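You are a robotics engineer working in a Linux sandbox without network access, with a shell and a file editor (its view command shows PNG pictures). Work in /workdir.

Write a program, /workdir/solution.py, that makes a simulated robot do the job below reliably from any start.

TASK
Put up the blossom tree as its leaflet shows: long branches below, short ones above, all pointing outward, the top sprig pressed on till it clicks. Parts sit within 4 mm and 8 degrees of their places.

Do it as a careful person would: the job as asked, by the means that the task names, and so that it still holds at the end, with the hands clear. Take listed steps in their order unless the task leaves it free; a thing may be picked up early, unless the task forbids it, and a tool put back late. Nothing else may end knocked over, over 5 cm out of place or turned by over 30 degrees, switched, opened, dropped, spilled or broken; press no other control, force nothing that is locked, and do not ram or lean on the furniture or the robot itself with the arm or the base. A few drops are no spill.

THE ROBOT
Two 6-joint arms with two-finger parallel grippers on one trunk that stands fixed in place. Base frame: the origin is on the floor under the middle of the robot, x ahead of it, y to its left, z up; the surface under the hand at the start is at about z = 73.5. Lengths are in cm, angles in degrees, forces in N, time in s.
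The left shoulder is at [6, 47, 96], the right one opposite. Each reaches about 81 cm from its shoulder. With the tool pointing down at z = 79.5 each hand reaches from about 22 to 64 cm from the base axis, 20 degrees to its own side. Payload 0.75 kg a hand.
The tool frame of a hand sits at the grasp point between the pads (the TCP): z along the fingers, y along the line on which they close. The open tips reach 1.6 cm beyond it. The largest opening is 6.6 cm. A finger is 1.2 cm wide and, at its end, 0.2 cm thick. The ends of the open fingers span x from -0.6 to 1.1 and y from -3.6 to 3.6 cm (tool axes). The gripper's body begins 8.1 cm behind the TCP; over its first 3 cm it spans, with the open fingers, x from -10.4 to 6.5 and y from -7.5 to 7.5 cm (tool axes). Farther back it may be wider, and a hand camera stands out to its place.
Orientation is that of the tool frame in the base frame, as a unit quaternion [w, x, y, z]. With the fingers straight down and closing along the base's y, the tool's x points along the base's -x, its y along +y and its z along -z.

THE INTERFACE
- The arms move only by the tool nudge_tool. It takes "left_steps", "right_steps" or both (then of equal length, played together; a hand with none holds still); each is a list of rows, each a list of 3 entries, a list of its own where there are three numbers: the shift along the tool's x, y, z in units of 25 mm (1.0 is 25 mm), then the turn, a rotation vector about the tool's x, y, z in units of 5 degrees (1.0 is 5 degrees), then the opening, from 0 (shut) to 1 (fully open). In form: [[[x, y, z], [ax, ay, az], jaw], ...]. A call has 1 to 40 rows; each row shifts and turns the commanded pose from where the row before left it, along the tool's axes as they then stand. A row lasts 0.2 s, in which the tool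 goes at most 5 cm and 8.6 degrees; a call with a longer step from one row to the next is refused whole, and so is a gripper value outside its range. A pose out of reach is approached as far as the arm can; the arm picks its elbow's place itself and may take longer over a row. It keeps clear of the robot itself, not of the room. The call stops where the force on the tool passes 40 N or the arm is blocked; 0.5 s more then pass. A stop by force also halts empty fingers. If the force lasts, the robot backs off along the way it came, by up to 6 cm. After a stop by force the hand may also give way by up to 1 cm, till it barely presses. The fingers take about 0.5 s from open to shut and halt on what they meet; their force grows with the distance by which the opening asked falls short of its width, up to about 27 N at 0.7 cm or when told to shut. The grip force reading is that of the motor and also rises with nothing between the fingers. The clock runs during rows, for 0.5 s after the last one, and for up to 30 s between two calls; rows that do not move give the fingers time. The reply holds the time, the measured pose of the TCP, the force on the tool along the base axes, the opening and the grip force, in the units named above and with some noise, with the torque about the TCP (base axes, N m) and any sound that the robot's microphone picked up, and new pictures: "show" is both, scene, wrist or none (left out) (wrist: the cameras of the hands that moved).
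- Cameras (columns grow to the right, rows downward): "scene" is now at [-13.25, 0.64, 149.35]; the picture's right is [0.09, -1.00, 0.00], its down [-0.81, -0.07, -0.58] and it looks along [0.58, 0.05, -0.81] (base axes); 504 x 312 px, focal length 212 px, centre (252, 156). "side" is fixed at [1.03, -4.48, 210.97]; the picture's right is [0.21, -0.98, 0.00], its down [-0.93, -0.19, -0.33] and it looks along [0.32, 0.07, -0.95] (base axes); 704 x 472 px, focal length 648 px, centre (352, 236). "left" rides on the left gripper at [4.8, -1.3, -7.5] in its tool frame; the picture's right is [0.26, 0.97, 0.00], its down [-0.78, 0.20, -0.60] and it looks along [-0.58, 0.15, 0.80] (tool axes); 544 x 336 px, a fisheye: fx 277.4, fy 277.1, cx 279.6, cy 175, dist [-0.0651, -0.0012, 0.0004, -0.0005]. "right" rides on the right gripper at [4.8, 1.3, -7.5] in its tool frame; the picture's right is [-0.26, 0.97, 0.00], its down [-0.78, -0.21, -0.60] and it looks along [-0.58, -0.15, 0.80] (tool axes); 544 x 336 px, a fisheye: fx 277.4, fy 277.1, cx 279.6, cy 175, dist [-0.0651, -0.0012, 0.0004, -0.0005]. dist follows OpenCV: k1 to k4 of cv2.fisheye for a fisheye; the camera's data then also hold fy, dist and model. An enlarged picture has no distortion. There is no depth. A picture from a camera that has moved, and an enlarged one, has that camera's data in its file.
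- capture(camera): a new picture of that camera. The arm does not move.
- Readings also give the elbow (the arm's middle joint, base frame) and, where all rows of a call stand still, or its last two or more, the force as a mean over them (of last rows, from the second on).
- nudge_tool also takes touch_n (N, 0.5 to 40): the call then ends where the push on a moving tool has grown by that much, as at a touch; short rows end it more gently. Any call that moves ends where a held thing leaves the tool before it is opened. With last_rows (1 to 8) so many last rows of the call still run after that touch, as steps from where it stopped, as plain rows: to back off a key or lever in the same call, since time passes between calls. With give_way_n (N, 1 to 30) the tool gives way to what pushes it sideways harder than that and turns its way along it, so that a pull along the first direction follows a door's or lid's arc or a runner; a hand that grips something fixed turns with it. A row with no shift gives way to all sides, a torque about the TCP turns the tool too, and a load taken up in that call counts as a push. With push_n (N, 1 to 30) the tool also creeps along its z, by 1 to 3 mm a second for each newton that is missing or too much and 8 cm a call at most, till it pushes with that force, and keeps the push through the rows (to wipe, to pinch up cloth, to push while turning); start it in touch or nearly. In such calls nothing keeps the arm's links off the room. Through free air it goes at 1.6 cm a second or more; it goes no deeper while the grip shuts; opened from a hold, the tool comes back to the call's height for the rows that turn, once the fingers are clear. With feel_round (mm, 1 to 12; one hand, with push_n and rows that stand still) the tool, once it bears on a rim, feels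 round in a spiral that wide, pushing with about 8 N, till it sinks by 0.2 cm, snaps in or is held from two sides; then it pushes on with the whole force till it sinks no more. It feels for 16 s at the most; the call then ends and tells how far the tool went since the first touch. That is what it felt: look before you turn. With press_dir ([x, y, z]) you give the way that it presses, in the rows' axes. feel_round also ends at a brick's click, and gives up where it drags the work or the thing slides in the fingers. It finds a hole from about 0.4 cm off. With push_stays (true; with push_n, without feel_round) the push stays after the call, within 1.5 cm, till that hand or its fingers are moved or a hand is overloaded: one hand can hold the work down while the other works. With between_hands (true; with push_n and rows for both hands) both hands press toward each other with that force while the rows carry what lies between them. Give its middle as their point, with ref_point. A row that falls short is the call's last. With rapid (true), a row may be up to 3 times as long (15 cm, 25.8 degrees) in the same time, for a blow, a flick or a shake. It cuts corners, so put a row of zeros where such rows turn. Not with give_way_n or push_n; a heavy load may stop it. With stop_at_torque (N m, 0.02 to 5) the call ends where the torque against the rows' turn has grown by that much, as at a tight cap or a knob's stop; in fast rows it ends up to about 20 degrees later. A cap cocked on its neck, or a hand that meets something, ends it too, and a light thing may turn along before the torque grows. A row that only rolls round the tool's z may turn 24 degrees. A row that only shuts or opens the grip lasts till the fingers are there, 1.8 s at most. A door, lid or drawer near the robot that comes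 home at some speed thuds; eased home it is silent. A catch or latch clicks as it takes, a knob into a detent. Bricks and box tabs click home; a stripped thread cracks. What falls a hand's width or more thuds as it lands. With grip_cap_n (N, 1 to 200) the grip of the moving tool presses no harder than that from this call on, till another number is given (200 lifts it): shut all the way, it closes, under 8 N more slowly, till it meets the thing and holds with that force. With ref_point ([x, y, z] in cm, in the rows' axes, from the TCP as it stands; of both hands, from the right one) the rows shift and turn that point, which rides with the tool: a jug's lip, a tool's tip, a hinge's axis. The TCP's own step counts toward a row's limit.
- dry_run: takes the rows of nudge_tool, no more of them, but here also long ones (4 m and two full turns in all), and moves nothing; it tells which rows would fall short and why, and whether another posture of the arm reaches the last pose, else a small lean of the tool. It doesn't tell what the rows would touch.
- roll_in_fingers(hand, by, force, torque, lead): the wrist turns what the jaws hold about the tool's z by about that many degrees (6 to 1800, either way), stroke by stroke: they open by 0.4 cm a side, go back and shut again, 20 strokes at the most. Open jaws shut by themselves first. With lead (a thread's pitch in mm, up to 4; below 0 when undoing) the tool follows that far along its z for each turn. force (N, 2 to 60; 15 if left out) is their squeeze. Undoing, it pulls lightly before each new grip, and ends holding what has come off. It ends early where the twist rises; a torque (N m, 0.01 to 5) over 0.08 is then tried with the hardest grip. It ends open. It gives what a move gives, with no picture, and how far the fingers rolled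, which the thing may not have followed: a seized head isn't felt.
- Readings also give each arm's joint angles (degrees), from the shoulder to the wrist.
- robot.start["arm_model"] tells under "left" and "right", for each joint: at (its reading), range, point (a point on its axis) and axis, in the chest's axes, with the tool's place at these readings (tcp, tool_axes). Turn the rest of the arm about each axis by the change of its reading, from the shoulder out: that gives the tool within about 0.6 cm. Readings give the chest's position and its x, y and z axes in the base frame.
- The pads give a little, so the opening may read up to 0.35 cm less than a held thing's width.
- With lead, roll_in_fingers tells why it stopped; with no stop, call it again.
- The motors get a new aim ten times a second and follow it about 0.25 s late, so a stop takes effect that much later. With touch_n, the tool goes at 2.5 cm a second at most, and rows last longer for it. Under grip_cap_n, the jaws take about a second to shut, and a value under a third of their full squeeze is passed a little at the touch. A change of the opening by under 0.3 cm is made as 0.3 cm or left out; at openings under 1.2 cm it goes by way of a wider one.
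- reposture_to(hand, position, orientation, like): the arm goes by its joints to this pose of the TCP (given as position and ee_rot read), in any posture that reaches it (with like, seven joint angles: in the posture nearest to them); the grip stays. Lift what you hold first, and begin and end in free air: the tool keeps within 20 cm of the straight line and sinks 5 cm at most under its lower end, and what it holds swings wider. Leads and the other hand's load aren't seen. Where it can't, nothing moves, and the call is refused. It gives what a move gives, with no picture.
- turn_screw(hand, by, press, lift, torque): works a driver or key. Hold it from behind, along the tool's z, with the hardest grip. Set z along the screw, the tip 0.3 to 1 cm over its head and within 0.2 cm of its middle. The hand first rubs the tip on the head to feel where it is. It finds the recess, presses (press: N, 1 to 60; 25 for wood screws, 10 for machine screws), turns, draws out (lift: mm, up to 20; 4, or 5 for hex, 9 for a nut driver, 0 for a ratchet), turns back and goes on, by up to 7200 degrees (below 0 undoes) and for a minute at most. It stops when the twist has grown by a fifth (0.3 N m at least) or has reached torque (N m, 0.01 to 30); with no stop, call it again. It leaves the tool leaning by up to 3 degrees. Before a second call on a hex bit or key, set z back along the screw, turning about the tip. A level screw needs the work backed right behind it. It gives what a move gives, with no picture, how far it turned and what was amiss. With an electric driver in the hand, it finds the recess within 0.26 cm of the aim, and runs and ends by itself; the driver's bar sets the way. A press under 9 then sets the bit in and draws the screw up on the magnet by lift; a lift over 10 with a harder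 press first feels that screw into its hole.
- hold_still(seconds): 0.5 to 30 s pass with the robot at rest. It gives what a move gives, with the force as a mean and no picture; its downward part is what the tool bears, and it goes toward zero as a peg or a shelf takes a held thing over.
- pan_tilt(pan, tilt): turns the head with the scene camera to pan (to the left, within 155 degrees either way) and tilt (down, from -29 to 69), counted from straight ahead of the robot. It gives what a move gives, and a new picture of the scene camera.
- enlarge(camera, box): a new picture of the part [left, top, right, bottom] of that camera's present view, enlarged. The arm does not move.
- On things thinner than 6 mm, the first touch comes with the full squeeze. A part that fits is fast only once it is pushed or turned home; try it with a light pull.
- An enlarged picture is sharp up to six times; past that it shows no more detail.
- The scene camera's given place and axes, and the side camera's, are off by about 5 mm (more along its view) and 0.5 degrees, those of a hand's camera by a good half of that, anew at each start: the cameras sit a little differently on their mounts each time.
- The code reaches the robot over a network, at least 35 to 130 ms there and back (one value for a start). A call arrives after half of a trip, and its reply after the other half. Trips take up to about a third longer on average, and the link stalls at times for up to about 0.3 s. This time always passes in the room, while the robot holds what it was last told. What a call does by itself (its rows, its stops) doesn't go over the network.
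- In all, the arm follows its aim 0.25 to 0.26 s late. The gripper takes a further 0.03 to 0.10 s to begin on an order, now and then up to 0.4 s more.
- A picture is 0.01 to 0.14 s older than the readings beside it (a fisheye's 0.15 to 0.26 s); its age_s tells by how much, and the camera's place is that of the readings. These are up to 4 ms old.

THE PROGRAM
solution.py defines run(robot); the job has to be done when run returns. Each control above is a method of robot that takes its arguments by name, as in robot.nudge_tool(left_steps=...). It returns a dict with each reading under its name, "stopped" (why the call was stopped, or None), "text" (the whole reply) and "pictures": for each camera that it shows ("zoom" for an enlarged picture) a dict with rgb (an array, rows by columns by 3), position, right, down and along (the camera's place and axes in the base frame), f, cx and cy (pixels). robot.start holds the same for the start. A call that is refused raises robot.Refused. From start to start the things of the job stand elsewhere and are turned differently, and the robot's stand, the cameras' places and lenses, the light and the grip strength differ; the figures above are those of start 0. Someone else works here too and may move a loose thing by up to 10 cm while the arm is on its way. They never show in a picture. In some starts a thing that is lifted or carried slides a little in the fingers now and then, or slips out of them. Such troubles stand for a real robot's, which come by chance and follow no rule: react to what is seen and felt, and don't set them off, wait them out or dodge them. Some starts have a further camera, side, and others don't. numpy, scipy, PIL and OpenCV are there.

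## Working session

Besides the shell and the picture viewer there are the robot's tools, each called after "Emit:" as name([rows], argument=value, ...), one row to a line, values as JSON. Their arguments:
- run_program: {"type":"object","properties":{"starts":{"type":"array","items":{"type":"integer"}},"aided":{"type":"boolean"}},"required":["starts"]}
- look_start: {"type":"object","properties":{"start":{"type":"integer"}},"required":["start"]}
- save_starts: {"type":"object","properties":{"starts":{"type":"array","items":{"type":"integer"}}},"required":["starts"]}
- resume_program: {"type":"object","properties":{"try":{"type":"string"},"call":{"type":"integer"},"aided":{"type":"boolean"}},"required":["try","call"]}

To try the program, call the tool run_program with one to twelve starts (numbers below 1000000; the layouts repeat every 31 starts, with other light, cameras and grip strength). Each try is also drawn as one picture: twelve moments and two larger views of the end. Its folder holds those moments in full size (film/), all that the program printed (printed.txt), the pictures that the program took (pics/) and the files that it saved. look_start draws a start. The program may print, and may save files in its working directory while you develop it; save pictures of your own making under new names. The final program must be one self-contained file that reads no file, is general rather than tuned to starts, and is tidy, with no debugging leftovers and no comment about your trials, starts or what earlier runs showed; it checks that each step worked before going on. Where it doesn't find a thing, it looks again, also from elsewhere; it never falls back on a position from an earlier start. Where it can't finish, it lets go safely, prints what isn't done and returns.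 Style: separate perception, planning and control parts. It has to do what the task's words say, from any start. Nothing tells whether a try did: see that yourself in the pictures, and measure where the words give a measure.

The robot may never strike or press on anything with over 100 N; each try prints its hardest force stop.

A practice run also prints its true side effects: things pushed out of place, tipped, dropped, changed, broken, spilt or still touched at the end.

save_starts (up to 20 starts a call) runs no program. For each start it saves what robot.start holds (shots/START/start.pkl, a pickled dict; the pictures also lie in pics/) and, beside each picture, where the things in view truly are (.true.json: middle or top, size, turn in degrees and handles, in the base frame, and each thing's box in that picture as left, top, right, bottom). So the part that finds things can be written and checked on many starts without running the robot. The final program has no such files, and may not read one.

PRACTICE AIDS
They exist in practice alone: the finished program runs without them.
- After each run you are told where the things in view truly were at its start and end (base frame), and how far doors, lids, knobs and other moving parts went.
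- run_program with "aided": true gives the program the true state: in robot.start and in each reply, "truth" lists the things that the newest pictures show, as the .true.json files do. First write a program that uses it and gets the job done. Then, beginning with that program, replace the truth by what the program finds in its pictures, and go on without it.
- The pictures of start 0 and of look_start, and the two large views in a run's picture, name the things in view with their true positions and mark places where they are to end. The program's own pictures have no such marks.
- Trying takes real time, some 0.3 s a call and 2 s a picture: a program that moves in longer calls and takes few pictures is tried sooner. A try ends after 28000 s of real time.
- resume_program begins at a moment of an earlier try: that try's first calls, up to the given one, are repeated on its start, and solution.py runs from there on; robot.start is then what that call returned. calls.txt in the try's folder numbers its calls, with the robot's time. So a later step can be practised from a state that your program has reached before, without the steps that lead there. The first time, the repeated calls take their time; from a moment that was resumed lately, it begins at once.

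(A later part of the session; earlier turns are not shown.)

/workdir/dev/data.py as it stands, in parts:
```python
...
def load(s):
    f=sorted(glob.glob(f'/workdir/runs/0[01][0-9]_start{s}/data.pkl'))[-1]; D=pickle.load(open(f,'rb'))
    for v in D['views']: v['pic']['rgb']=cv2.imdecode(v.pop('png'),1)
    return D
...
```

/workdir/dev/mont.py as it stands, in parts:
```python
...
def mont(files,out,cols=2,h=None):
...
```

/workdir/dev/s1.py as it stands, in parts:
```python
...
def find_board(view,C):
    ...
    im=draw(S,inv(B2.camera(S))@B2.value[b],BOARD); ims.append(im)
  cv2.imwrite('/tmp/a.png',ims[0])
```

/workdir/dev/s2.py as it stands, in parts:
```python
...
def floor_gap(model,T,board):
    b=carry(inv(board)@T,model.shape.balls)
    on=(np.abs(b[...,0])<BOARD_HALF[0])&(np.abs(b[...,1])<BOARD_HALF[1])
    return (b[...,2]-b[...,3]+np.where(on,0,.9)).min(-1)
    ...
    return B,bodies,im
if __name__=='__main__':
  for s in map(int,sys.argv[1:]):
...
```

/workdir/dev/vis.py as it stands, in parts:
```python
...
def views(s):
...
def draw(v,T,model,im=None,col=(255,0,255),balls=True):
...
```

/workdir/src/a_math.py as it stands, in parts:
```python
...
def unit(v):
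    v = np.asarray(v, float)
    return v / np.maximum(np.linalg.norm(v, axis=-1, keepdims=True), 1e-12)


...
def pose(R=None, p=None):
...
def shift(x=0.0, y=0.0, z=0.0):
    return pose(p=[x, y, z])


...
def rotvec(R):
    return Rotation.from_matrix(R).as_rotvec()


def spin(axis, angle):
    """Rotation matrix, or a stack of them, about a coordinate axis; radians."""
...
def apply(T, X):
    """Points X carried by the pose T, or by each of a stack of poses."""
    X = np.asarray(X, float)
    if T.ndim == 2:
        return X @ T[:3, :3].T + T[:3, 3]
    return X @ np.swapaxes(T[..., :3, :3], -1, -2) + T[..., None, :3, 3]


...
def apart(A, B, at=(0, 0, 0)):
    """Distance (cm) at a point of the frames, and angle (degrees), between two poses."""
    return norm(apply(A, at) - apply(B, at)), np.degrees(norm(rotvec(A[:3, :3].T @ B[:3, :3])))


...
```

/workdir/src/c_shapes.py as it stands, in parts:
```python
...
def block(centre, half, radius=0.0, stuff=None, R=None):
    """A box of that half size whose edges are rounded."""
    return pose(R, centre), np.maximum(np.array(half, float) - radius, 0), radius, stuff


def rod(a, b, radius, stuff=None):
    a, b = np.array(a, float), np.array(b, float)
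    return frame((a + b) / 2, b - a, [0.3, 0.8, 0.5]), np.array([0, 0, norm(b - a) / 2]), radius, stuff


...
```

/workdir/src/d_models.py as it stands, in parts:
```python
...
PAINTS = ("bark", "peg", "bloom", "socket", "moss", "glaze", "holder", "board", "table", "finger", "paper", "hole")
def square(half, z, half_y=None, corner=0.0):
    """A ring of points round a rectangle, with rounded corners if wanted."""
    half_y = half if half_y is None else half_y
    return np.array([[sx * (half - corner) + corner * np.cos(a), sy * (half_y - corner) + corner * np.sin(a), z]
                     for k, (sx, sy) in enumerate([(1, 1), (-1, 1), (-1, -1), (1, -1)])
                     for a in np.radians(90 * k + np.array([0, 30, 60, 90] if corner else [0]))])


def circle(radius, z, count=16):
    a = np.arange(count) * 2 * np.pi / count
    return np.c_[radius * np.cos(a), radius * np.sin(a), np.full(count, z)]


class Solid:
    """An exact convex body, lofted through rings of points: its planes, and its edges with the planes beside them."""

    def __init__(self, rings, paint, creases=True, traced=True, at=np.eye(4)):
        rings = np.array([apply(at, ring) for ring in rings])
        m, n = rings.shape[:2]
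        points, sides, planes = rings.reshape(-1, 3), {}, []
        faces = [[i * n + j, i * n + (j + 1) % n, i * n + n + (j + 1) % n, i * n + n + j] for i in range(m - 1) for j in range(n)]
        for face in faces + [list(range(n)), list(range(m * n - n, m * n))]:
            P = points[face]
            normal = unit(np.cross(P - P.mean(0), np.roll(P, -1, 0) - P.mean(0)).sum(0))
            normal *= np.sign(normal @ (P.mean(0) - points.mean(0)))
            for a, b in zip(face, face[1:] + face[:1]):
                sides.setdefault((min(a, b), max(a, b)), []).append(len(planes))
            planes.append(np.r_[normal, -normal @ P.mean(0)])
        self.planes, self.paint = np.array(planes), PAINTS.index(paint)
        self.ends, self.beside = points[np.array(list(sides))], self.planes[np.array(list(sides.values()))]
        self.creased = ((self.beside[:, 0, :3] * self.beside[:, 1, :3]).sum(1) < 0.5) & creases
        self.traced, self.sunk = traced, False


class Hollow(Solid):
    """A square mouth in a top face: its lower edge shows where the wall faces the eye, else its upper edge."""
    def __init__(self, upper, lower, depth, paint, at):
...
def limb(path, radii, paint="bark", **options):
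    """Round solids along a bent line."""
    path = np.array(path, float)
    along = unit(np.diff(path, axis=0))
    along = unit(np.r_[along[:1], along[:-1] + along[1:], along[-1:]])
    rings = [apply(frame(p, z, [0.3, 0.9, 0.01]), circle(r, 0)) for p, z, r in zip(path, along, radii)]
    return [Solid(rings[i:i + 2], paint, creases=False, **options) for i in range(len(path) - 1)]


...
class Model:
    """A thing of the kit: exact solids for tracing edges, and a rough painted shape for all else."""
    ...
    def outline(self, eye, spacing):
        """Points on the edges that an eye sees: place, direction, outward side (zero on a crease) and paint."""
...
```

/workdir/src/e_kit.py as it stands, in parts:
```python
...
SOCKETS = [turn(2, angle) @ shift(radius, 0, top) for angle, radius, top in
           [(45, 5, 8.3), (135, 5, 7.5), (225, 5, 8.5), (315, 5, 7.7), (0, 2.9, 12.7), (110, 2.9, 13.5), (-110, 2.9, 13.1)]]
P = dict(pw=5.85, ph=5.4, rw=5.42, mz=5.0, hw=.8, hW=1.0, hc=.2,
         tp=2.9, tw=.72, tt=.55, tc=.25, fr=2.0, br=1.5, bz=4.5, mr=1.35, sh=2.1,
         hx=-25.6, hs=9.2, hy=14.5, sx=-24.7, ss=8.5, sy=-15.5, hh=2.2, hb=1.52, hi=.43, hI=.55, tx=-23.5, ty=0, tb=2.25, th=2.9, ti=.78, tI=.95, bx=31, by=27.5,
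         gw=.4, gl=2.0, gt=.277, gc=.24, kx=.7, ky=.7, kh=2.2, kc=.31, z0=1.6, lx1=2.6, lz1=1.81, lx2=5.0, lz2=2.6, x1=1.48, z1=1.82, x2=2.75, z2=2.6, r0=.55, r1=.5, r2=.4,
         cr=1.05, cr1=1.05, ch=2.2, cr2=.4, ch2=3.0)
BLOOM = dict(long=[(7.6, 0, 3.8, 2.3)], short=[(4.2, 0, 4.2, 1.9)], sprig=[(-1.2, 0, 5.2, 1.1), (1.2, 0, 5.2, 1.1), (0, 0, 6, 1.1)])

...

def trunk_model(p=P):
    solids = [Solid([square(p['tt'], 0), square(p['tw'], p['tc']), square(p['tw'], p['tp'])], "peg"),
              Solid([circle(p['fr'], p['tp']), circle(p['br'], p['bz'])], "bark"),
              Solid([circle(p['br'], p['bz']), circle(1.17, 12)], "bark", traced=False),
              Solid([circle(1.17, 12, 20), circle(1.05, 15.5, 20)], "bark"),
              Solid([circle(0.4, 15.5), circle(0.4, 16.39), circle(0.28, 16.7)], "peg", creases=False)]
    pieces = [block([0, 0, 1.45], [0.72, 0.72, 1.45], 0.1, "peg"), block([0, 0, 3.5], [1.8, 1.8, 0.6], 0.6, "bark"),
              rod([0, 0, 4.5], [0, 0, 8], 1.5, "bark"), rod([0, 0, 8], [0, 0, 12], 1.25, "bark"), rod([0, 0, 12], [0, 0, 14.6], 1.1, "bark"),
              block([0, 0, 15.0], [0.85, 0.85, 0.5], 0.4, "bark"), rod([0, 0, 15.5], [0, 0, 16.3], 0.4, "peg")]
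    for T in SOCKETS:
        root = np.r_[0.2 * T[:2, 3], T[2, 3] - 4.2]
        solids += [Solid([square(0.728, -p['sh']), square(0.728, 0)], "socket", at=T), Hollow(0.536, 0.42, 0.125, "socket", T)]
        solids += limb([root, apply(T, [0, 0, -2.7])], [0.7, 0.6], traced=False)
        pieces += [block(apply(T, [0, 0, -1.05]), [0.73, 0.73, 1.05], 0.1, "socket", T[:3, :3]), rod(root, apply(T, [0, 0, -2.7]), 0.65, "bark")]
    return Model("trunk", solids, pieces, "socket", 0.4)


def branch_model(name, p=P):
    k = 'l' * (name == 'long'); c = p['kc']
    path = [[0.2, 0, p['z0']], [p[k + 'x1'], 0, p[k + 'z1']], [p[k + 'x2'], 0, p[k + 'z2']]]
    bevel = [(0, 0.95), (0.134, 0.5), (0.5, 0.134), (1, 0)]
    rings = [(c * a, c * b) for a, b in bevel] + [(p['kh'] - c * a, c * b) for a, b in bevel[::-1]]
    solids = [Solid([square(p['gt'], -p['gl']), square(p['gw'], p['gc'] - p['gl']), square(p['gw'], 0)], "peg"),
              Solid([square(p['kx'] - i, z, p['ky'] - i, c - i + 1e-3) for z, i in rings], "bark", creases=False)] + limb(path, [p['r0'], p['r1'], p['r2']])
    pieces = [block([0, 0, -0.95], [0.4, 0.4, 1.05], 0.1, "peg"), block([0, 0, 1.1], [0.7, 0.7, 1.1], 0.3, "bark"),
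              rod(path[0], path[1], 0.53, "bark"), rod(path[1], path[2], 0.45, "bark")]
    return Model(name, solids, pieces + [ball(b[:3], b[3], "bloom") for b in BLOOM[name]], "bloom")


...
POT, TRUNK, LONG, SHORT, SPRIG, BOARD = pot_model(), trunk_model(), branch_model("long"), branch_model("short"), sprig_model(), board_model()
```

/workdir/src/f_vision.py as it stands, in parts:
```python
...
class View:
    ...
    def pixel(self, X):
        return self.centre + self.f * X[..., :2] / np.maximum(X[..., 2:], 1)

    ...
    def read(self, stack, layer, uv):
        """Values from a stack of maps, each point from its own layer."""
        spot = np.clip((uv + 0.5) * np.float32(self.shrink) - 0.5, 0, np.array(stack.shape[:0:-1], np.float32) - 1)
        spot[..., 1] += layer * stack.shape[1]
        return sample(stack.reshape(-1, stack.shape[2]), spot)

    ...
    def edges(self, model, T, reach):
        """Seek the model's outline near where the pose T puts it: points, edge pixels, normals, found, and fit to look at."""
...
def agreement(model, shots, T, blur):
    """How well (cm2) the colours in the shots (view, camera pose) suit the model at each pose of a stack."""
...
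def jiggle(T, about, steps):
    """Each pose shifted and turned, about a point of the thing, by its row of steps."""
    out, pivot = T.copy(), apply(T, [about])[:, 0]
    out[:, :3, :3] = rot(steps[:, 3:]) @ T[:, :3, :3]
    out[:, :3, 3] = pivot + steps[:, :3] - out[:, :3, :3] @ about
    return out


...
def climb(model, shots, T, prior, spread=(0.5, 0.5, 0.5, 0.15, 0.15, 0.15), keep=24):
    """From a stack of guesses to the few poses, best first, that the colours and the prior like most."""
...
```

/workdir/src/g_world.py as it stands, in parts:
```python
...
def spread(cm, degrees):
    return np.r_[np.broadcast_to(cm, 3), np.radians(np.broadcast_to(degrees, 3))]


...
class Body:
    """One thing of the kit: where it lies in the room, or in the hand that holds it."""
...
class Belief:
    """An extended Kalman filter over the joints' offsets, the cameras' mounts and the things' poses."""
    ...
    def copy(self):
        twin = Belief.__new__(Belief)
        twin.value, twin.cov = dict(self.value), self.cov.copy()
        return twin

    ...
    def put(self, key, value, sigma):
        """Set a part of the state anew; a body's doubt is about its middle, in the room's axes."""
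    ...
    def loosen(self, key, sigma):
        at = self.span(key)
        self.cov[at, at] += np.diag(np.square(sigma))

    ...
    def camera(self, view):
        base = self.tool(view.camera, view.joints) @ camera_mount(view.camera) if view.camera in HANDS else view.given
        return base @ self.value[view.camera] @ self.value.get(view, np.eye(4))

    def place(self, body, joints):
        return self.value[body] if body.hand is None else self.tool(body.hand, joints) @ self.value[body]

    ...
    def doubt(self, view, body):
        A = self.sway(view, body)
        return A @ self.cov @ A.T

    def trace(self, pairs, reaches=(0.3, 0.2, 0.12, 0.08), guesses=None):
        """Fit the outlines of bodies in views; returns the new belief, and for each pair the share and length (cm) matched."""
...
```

View /tmp/s13.png

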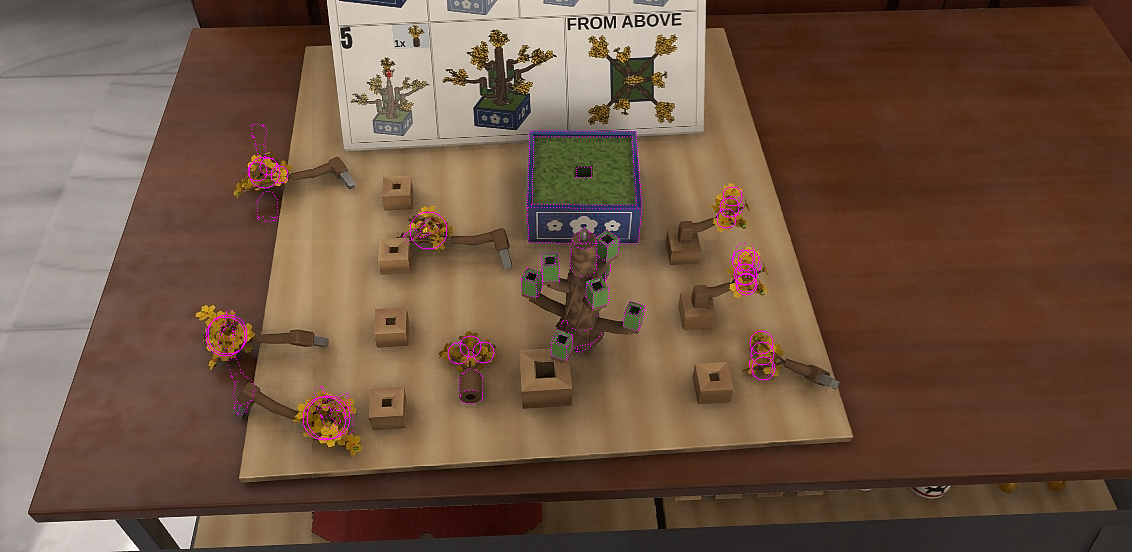

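```bash
cd /workdir; cat > dev/s3.py <<'E'
from s2 import *
MODELS={'long branch':LONG,'short branch':SHORT,'top sprig':SPRIG,'tree trunk':TRUNK,'blue glazed pot':POT}
CENTRE={'long':[5.3,0,2.35],'short':[2.95,0,2.2],'sprig':[0,0,3.6],'trunk':[0,0,8.35],'pot':[0,0,2.7]}
def sight(B,view,body,n=1500):
    C=B.camera(view); T0=B.place(body,view.joints); m=body.model
    cov=B.doubt(view,body)+np.diag(spread(.08,.4)**2); W=np.linalg.inv(cov); mid=apply(T0,m.shape.middle)
    def prior(T):
        d=np.c_[apply(T,[m.shape.middle])[:,0]-mid,rotvec(T[:,:3,:3]@T0[:3,:3].T)]
        return -.03*np.einsum('ni,ij,nj->n',d,W,d)
    T=jiggle(np.repeat(T0[None],n,0),m.shape.middle,RANDOM.multivariate_normal(np.zeros(6),cov,n)*RANDOM.uniform(0,1.6,(n,1)))
    T,sc=climb(m,[(view,C)],T,prior,np.minimum(np.sqrt(np.diag(cov)),spread(.5,8)),keep=15)
    return inv(C)@T[0],sc
def family(t,m):
    out=[]; c=np.cos(np.radians(t['tilt']))
    for e in np.radians(np.arange(-89,90,2.)) if t['tilt']>3 else [0]:
        if abs(c/np.cos(e))<=1:
            for sg in (-1,1):
                R=spin(2,np.radians(t['yaw']))@spin(1,e)@spin(0,sg*np.arccos(c/np.cos(e))); out.append(pose(R,t['centre']-R@CENTRE[m.name]))
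    return np.array(out)
def label(s):
    D=views(s); S=D['S']; B=Belief(); Tb,_=find_board(S,S.given)
    b=Body(BOARD); B.put(b,Tb,spread([1,1,.02],[.02,.02,1])); B,q=B.trace([(S,b)],reaches=(1,.6,.3,.2))
    bodies={}; V=D['V']
    for t in D['truth']:
        m=MODELS.get(t['name'])
        if m is None: continue
        x=Body(m); x.t=t; bodies[tuple(t['centre'])]=x
        if m in (POT,TRUNK):
            F=family(t,m); F=F[(agreement(m,[(S,B.camera(S))],F,.4)-3*np.abs(floor_gap(m,F,Tb))).argmax()]
            B.put(x,F,spread(.15,1 if t['tilt']<3 else 5)); g,sc=sight(B,S,x); B,q=B.trace([(S,x)],reaches=(.4,.3,.2),guesses={(S,x):g}); print(m.name,q,round(B.surprise,1))
    big=[x for x in bodies.values() if x.model in (POT,TRUNK)]
    for v in sorted([v for v in V if bodies[tuple(v['centre'])] in big],key=lambda v:v['name']):
        w=mk(v); x=bodies[tuple(v['centre'])]; g,sc=sight(B,w,x); d=apart(g,inv(B.camera(w))@B.value[x],x.model.shape.middle)
        B2,q=B.trace([(w,x)],guesses={(w,x):g}); d2=apart(inv(B2.camera(w))@B2.value[x],inv(B.camera(w))@B.value[x],x.model.shape.middle)
        print(v['cam'],v['name'][:10],sc[:2],np.round(d,2),np.round(d2,2),q,round(B2.surprise,1))
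        if q[0,0]>.4: B=B2
    for h in HANDS: print(h,np.degrees(B.value['joints',h]),B.value[h][:3,3])
    return D,B,b,bodies
if __name__=='__main__':
    for s in map(int,sys.argv[1:]): print('start',s); label(s)
E
dev/py dev/s3.py 13 19
```

```text
start 13
pot [[  0.9  107.47]] 0.4
trunk [[  0.81 118.4 ]] 3.1
left blue glaze [73.48 64.81] [1.27 6.34] [1.03 6.59] [[ 0.32 37.93]] 7.9
left blue glaze [64.33 50.11] [0.84 4.31] [0.44 4.02] [[ 0.65 54.42]] 3.6
right blue glaze [75.97 69.56] [1.95 2.73] [1.27 2.38] [[ 0.66 58.36]] 2.4
right blue glaze [75.85] [2.01 0.88] [1.67 0.98] [[ 0.31 39.5 ]] 72.3
left tree trunk [4.47] [0.46 1.67] [0.56 1.68] [[  0.85 115.86]] 52.9
left tree trunk [6.55] [0.61 0.81] [0.24 0.62] [[  0.9  109.05]] 16.3
left tree trunk [16.72] [0.76 1.22] [0.32 0.67] [[  0.77 117.95]] 18.2
right tree trunk [-0.47] [1.47 2.03] [1.01 2.31] [[  0.82 114.  ]] 81.4
right tree trunk [0.27] [0.94 2.58] [0.9  1.68] [[  0.79 105.17]] 89.7
right tree trunk [-1.16] [0.84 2.34] [0.35 0.71] [[ 0.62 87.28]] 26.2
left [-0.41  0.79 -0.9   0.24 -0.97  3.9 ] [0.22 0.27 0.12]
right [-0.5  -0.72  0.86  1.09 -1.59 -0.22] [ 0.77  0.12 -0.21]
start 19
pot [[  0.88 105.48]] 0.7
trunk [[ 0.64 72.28]] 0.6
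left blue glaze [69.11] [0.95 1.88] [0.44 0.9 ] [[ 0.81 75.46]] 4.5
left blue glaze [68.44] [0.88 1.37] [0.42 0.98] [[ 0.49 61.7 ]] 12.9
right blue glaze [56.73 55.1 ] [8.46 9.38] [8.07 5.75] [[ 0.23 28.12]] 28.5
right blue glaze [59.44 49.5 ] [2.04 3.19] [2.02 5.22] [[ 0.81 89.23]] 3.7
left tree trunk [7.62] [0.61 1.08] [0.62 0.89] [[  0.83 119.44]] 41.8
left tree trunk [3.5] [0.35 1.11] [0.22 0.31] [[ 0.54 66.23]] 21.3
left tree trunk [-5.19] [0.56 1.44] [0.32 0.4 ] [[ 0.52 53.84]] 35.5
right tree trunk [5.46] [1.02 1.56] [0.72 1.02] [[ 0.7 79.9]] 14.9
right tree trunk [13.64] [1.22 0.64] [0.98 0.31] [[ 0.66 81.75]] 76.0
right tree trunk [-4.04] [0.81 2.23] [0.51 0.53] [[ 0.71 76.42]] 69.8
left [-0.61 -0.85  1.06  0.59 -0.33 -0.97] [-0.02 -0.1  -0.24]
right [-1.22 -0.55  0.34  4.82 -2.54  0.3 ] [-0.14  0.19  0.  ]
```

```bash
cd /workdir; cat > /tmp/t.py <<'E'
from s3 import *
D,B,b,bodies=label(13); ims=[]
for v in D['V']:
    x=bodies[tuple(v['centre'])]
    if x.model is POT or (x.model is TRUNK and len(ims) in (0,5)):
        w=mk(v); g,sc=sight(B,w,x); B1=B.copy(); B1.loosen(x,spread(1,5)); B2,q=B1.trace([(w,x)],reaches=(.5,.3,.2,.12,.08),guesses={(w,x):g}); print(q)
        T=inv(B2.camera(w))@B2.value[x]; im=draw(w,T,x.model)
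        X,e,n,f,o=w.edges(x.model,T,3)
        for u in e[f]: im[int(round(u[1])),int(round(u[0]))]=(0,255,0)
        ims.append(im)
mont(ims,'/tmp/a.png',3)
E
dev/py /tmp/t.py | tail -6
```

```text
[[  0.86 117.07]]
[[  0.86 114.4 ]]
[[ 0.98 86.76]]
[[ 0.88 81.71]]
[[ 0.57 73.66]]
[[  0.84 115.37]]
```

View /tmp/a.png

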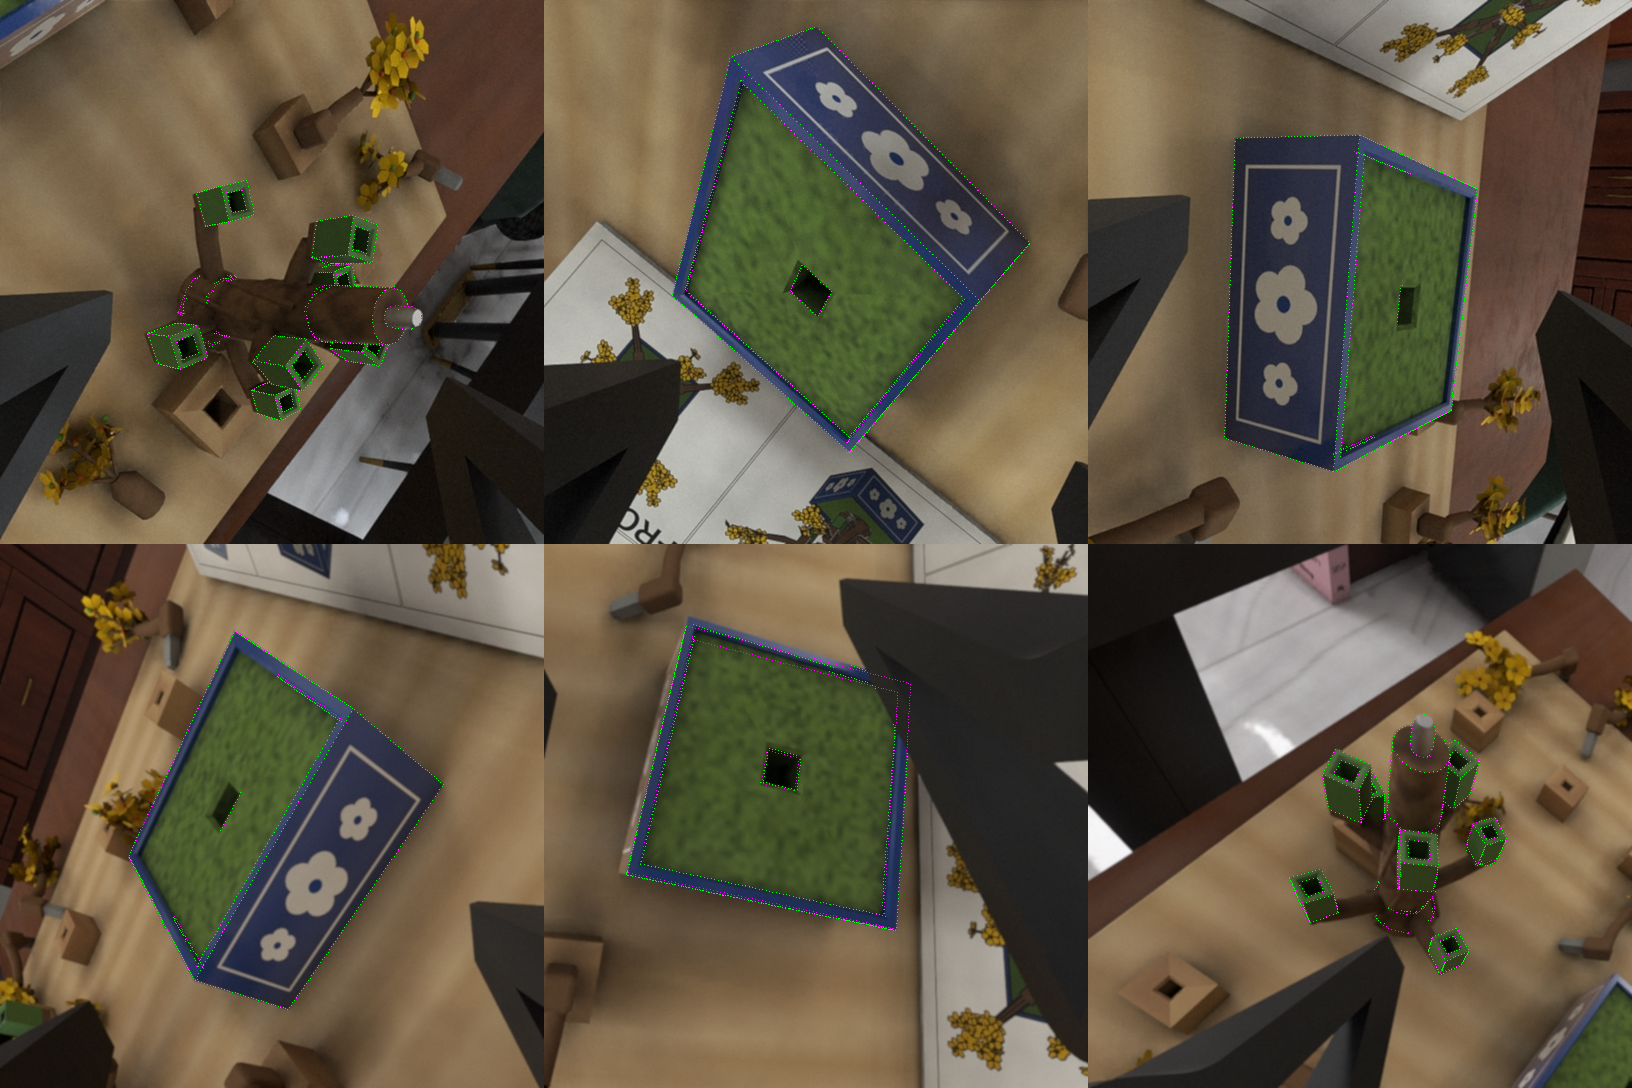

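```bash
cd /workdir; cat > /tmp/t.py <<'E'
from s3 import *
D,B,b,bodies=label(19); ims=[]
for v in D['V']:
    x=bodies[tuple(v['centre'])]
    if x.model is TRUNK:
        w=mk(v); g,sc=sight(B,w,x); B1=B.copy(); B1.loosen(x,spread(1,5)); B2,q=B1.trace([(w,x)],reaches=(.5,.3,.2,.12,.08),guesses={(w,x):g}); print(q)
        T=inv(B2.camera(w))@B2.value[x]; k=2
        im=cv2.resize(np.clip(w.rgb[:,:,::-1]*1.5,0,255).astype(np.uint8),None,fx=k,fy=k,interpolation=cv2.INTER_CUBIC)
        X=x.model.outline(inv(T)[:3,3],.2)[0]
        for u in (w.pixel(apply(T,X))+.5)*k-.5: cv2.circle(im,u.round().astype(int).tolist(),1,(255,0,255),-1)
        c=((w.pixel(apply(T,[0,0,4.5]))+.5)*k).astype(int); ims.append(cv2.getRectSubPix(im,(460,460),(float(c[0]),float(c[1]))))
mont(ims,'/tmp/a.png',3)
E
dev/py /tmp/t.py | tail -6
```

```text
[[  0.83 120.13]]
[[ 0.59 71.32]]
[[ 0.64 67.4 ]]
[[ 0.71 81.16]]
[[ 0.68 83.41]]
[[ 0.69 73.63]]
```

View /tmp/a.png

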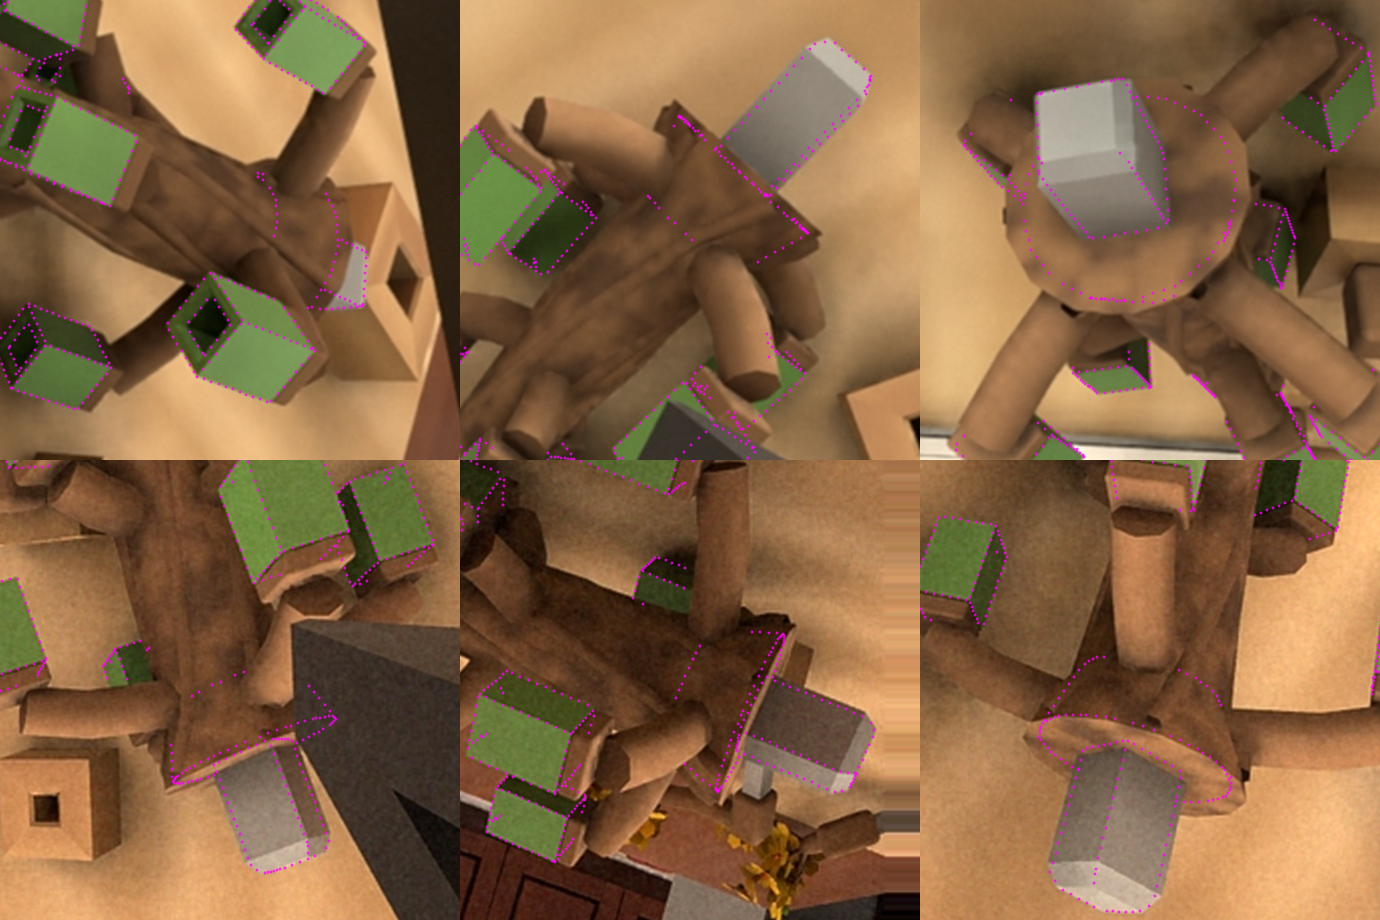

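```bash
cd /workdir; python - <<'E'
import re
s=open('src/d_models.py').read()
s=s.replace('''    def __init__(self, rings, paint, creases=True, traced=True, at=np.eye(4)):''','''    def __init__(self, rings, paint, creases=True, traced=True, joined=(), at=np.eye(4)):''')
s=s.replace('''        self.planes, self.paint = np.array(planes), PAINTS.index(paint)
''','''        sides = {(a, b): faces for (a, b), faces in sides.items() if a // n != b // n or a // n not in joined}
        self.planes, self.paint = np.array(planes), PAINTS.index(paint)
''')
s=s.replace('creases=False, **options) for i','creases=False, joined=(0, 1), **options) for i')
open('src/d_models.py','w').write(s)
s=open('src/e_kit.py').read()
a=s.index('def trunk_model'); b=s.index('def branch_model')
s=s[:a]+'''def trunk_model(p=P):
    solids = [Solid([square(p['tt'], p['t0']), square(p['tw'], p['tc']), square(p['tw'], p['tp'])], "peg"),
              Solid([circle(p['fr'], p['tp'], 20), circle(p['fr'] - .12, p['tp'] + .2, 20)], "bark", joined=(1,)),
              Solid([circle(2.1, 3.1), circle(1.5, 4.7)], "bark", traced=False),
              Solid([circle(1.5, 4.7), circle(1.17, 12)], "bark", traced=False),
              Solid([circle(p['ur'], 12, 20), circle(p['vr'], p['vz'], 20)], "bark", joined=(0,)),
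              Solid([circle(p['nr'], p['vz']), circle(p['nr'], p['nz']), circle(p['nR'], p['nZ'])], "peg", creases=False)]
    pieces = [block([0, 0, 1.45], [0.8, 0.8, 1.45], 0.1, "peg"), rod([0, 0, 4.5], [0, 0, 8], 1.5, "bark"),
              rod([0, 0, 8], [0, 0, 12], 1.25, "bark"), rod([0, 0, 12], [0, 0, 14.4], 1.1, "bark"), rod([0, 0, 15.5], [0, 0, 16.3], 0.4, "peg")]
    pieces += [block([0, 0, z], half, radius, "bark", spin(2, a)) for a in np.radians([0, 45, 90, 135])
               for z, half, radius in ((3.25, [2.25, 0.95, 0.35], 0.3), (14.9, [1.03, 0.45, 0.6], 0.15))]
    for k, T in enumerate(SOCKETS):
        T = T @ shift(p[f'sx{k}'], p[f'sy{k}'], p[f'sz{k}'])
        root, elbow = np.r_[1.2 * unit(T[:2, 3]), T[2, 3] - (4.2 if k < 4 else 3.7)], apply(T, [-0.2, 0, -3.0])
        solids += [Solid([square(p['sw'], -p['sh']), square(p['sw'], 0)], "socket", at=T), Hollow(p['sm'], p['sb'], p['sc'], "socket", T),
                   Solid([square(p['sw'], -2.5), square(p['sw'], -p['sh'] - .01)], "bark", traced=False, at=T)]
        solids += limb([root, elbow], [0.65, 0.55], traced=False)
        pieces += [block(apply(T, [0, 0, -1.05]), [0.73, 0.73, 1.05], 0.1, "socket", T[:3, :3]), rod(root, elbow, 0.6, "bark"),
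                   block(apply(T, [0, 0, -2.3]), [0.73, 0.73, 0.2], 0.1, "bark", T[:3, :3])]
    return Model("trunk", solids, pieces, "socket", 0.4)


'''+s[b:]
s=s.replace("tp=2.9, tw=.72, tt=.55, tc=.25, fr=2.0, br=1.5, bz=4.5, mr=1.35, sh=2.1,","tp=2.9, tw=.8, tt=.55, tc=.48, t0=0, fr=2.3, sh=2.1, ur=1.17, vr=1.05, vz=15.5, nr=.4, nz=16.39, nR=.28, nZ=16.7, sw=.728, sm=.536, sb=.42, sc=.125, hf=.25, tf=.25,\n         **{f's{a}{k}': 0 for a in 'xyz' for k in range(7)},")
s=s.replace("BLOOM = dict","import json, os\nif os.path.exists('/workdir/dev/P.json'): P.update(json.load(open('/workdir/dev/P.json')))\nBLOOM = dict")
open('src/e_kit.py','w').write(s)
E
cat > dev/s4.py <<'E'
from s3 import *
import pickle
def free(B,w,x):
    best=None
    for k in range(3):
        g,sc=sight(B,w,x); B1=B.copy(); B1.loosen(x,spread(1,5)); B2,q=B1.trace([(w,x)],reaches=(.8,.6,.4,.3,.2,.12,.08)[(0 if x.model is POT else 2):],guesses={(w,x):g})
        if best is None or q[0,0]>best[1][0]: best=(inv(B2.camera(w))@B2.value[x],q[0])
        if best[1][0]>.75: break
    return best
def label(s):
    D=views(s); S=D['S']; B=Belief(); Tb,_=find_board(S,S.given)
    b=Body(BOARD); B.put(b,Tb,spread([1,1,.02],[.02,.02,1])); B,q=B.trace([(S,b)],reaches=(1,.6,.3,.2))
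    bodies={}; V=D['V']
    for t in D['truth']:
        m=MODELS.get(t['name'])
        if m is None: continue
        x=Body(m); x.t=t; bodies[tuple(t['centre'])]=x
        if m in (POT,TRUNK):
            F=family(t,m); F=F[(agreement(m,[(S,B.camera(S))],F,.4)-3*np.abs(floor_gap(m,F,Tb))).argmax()]
            B.put(x,F,spread(.15,1 if t['tilt']<3 else 5)); g,sc=sight(B,S,x); B,q=B.trace([(S,x)],reaches=(.4,.3,.2),guesses={(S,x):g})
    big=[x for x in bodies.values() if x.model in (POT,TRUNK)]; out=[]
    for i,v in sorted([(i,v) for i,v in enumerate(V) if bodies[tuple(v['centre'])] in big],key=lambda v:v[1]['name'],reverse=True):
        w=mk(v); x=bodies[tuple(v['centre'])]; g,q0=free(B,w,x)
        B2,q=B.trace([(w,x)],reaches=(.15,.1,.08),guesses={(w,x):g}); d2=apart(inv(B2.camera(w))@B2.value[x],inv(B.camera(w))@B.value[x],x.model.shape.middle)
        print(v['cam'],v['name'][:10],q0,np.round(d2,2),q,round(B2.surprise,1))
        if q[0,0]>.5: B=B2; out.append((s,i,x.model.name,g))
    return D,B,b,bodies,out
if __name__=='__main__':
    obs=[]
    for s in map(int,sys.argv[1:]): print('start',s); obs+=label(s)[-1]
    pickle.dump(obs,open('/workdir/dev/obs_big.pkl','wb'))
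E
sed -i 's/^SHOT_SLACK.*/SHOT_SLACK = np.r_[[0.03] * 3, [np.radians(0.1)] * 3]/' src/g_world.py
dev/py dev/s4.py 13 19 4 10 12 16 17
```

```text
start 13
left tree trunk [  0.9  115.71] [0.3  3.67] [[  0.91 116.47]] 2.4
left tree trunk [  0.91 106.74] [0.35 0.15] [[  0.91 106.87]] 1.0
left tree trunk [  0.81 116.51] [0.25 0.49] [[  0.81 116.51]] 4.5
right tree trunk [  0.87 116.05] [0.96 2.46] [[  0.87 116.22]] 1.4
right tree trunk [  0.9  115.38] [0.51 0.4 ] [[  0.9  115.38]] 6.5
right tree trunk [  0.75 102.54] [0.14 0.21] [[  0.74 102.24]] 1.5
left blue glaze [  0.86 114.4 ] [0.18 0.03] [[  0.85 113.48]] 2.0
left blue glaze [ 0.98 86.9 ] [0.12 0.23] [[ 0.98 86.07]] 4.0
right blue glaze [ 0.89 82.47] [0.31 0.38] [[ 0.88 81.71]] 9.8
right blue glaze [ 0.58 74.41] [0.07 0.09] [[  0.79 100.4 ]] 6.7
start 19
left tree trunk [  0.86 119.72] [0.38 1.15] [[  0.86 119.86]] 0.3
left tree trunk [ 0.73 73.23] [0.46 0.43] [[ 0.73 73.55]] 3.5
left tree trunk [ 0.82 81.1 ] [0.16 0.35] [[ 0.79 78.39]] 6.3
right tree trunk [ 0.73 74.37] [2.66 6.28] [[ 0.86 86.53]] 10.4
right tree trunk [ 0.81 89.15] [0.38 1.15] [[ 0.82 90.06]] 25.9
right tree trunk [ 0.8  78.78] [0.31 0.53] [[ 0.8  79.07]] 14.7
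left blue glaze [ 0.91 86.12] [0.61 0.37] [[ 0.92 86.43]] 15.1
left blue glaze [ 0.83 99.45] [0.11 0.3 ] [[  0.85 103.24]] 11.0
right blue glaze [ 0.61 72.48] [0.18 0.28] [[ 0.67 78.19]] 10.7
right blue glaze [ 0.66 72.96] [0.16 0.22] [[ 0.49 54.28]] 18.1
start 4
left tree trunk [  0.86 113.85] [0.72 1.59] [[  0.86 113.85]] 1.0
left tree trunk [  0.91 124.5 ] [0.51 0.19] [[  0.91 124.22]] 0.9
left tree trunk [  0.87 105.97] [0.7  0.82] [[  0.87 106.68]] 4.7
right tree trunk [  0.88 111.73] [1.28 2.37] [[  0.89 112.01]] 1.4
right tree trunk [  0.92 126.51] [0.95 0.41] [[  0.93 126.64]] 16.3
right tree trunk [  0.84 119.42] [0.38 0.44] [[  0.84 119.56]] 13.2
right blue glaze [ 0.63 73.06] [0.6  0.48] [[ 0.63 73.41]] 12.3
right blue glaze [  0.95 101.4 ] [0.1 0.1] [[  0.95 101.96]] 3.4
start 10
left tree trunk [  0.87 113.39] [1.17 3.66] [[  0.87 113.79]] 7.7
left tree trunk [  0.89 119.21] [0.48 0.59] [[  0.89 119.64]] 10.2
left tree trunk [  0.89 119.54] [0.25 0.5 ] [[  0.89 119.05]] 5.6
right tree trunk [ 0.67 85.24] [1.19 3.41] [[ 0.67 85.06]] 2.3
right tree trunk [  0.88 126.92] [0.61 0.35] [[  0.88 127.23]] 2.7
right tree trunk [ 0.75 97.57] [0.31 0.41] [[ 0.75 97.71]] 17.7
left blue glaze [ 0.53 66.54] [0.8  1.24] [[ 0.54 68.37]] 27.1
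left blue glaze [ 0.76 90.6 ] [0.45 0.36] [[  0.87 100.28]] 114.4
right blue glaze [ 0.66 85.46] [0.36 0.18] [[ 0.81 98.62]] 28.9
right blue glaze [ 0.82 96.41] [0.15 0.22] [[ 0.72 84.18]] 10.8
start 12
left tree trunk [  0.83 114.78] [1.7  3.55] [[  0.83 114.78]] 1.6
left tree trunk [  0.84 100.72] [0.13 0.22] [[  0.84 101.35]] 1.3
left tree trunk [  0.91 125.27] [0.1  0.45] [[  0.9 125. ]] 2.8
right tree trunk [  0.9  107.86] [0.28 1.9 ] [[  0.9  108.44]] 0.6
right tree trunk [ 0.94 93.16] [0.24 0.44] [[ 0.93 92.45]] 2.9
right tree trunk [  0.83 101.69] [0.23 0.5 ] [[  0.84 101.98]] 1.5
left blue glaze [ 0.62 78.91] [0.58 0.47] [[ 0.43 53.38]] 21.4
left blue glaze [ 0.64 82.11] [0.64 1.06] [[ 0.61 77.81]] 43.3
right blue glaze [ 0.85 95.16] [0.41 0.42] [[ 0.86 96.12]] 29.6
right blue glaze [ 0.88 97.13] [0.16 0.35] [[ 0.86 95.7 ]] 19.5
start 16
left tree trunk [  0.86 118.03] [2.38 3.93] [[  0.86 118.18]] 2.8
left tree trunk [  0.84 107.34] [1.21 1.32] [[  0.84 106.52]] 4.3
left tree trunk [  0.91 107.55] [0.25 0.38] [[  0.91 107.55]] 4.5
right tree trunk [  0.9  113.31] [0.85 1.09] [[  0.9  113.31]] 0.5
right tree trunk [ 0.87 96.54] [0.32 0.18] [[ 0.87 96.22]] 5.1
right tree trunk [  0.84 105.99] [0.16 0.23] [[  0.83 103.99]] 2.6
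left blue glaze [  0.9  121.53] [0.31 0.35] [[  0.91 121.98]] 7.4
left blue glaze [ 0.86 75.49] [0.09 0.13] [[ 0.97 84.31]] 2.6
right blue glaze [ 0.62 67.28] [0.39 1.03] [[ 0.63 67.8 ]] 35.9
right blue glaze [ 0.66 50.35] [0.15 0.14] [[ 0.61 46.46]] 19.5
start 17
left tree trunk [  0.86 102.86] [1.21 2.6 ] [[  0.86 103.17]] 1.9
left tree trunk [  0.89 120.8 ] [0.52 0.52] [[  0.88 120.52]] 7.0
left tree trunk [ 0.8  91.16] [0.1  0.58] [[ 0.79 90.75]] 4.8
right tree trunk [  0.89 111.59] [1.92 3.22] [[  0.89 111.73]] 2.7
right tree trunk [ 0.9 90.5] [0.18 0.35] [[ 0.9  90.84]] 7.7
right tree trunk [  0.86 118.79] [0.22 0.43] [[  0.87 119.57]] 1.5
left blue glaze [ 0.85 92.6 ] [0.28 0.28] [[ 0.85 92.33]] 6.2
left blue glaze [ 0.98 92.61] [0.09 0.19] [[ 0.98 92.61]] 6.3
right blue glaze [ 0.78 82.47] [0.13 0.17] [[ 0.78 82.65]] 3.5
right blue glaze [ 0.63 69.16] [0.18 0.13] [[ 0.53 57.13]] 5.4
```

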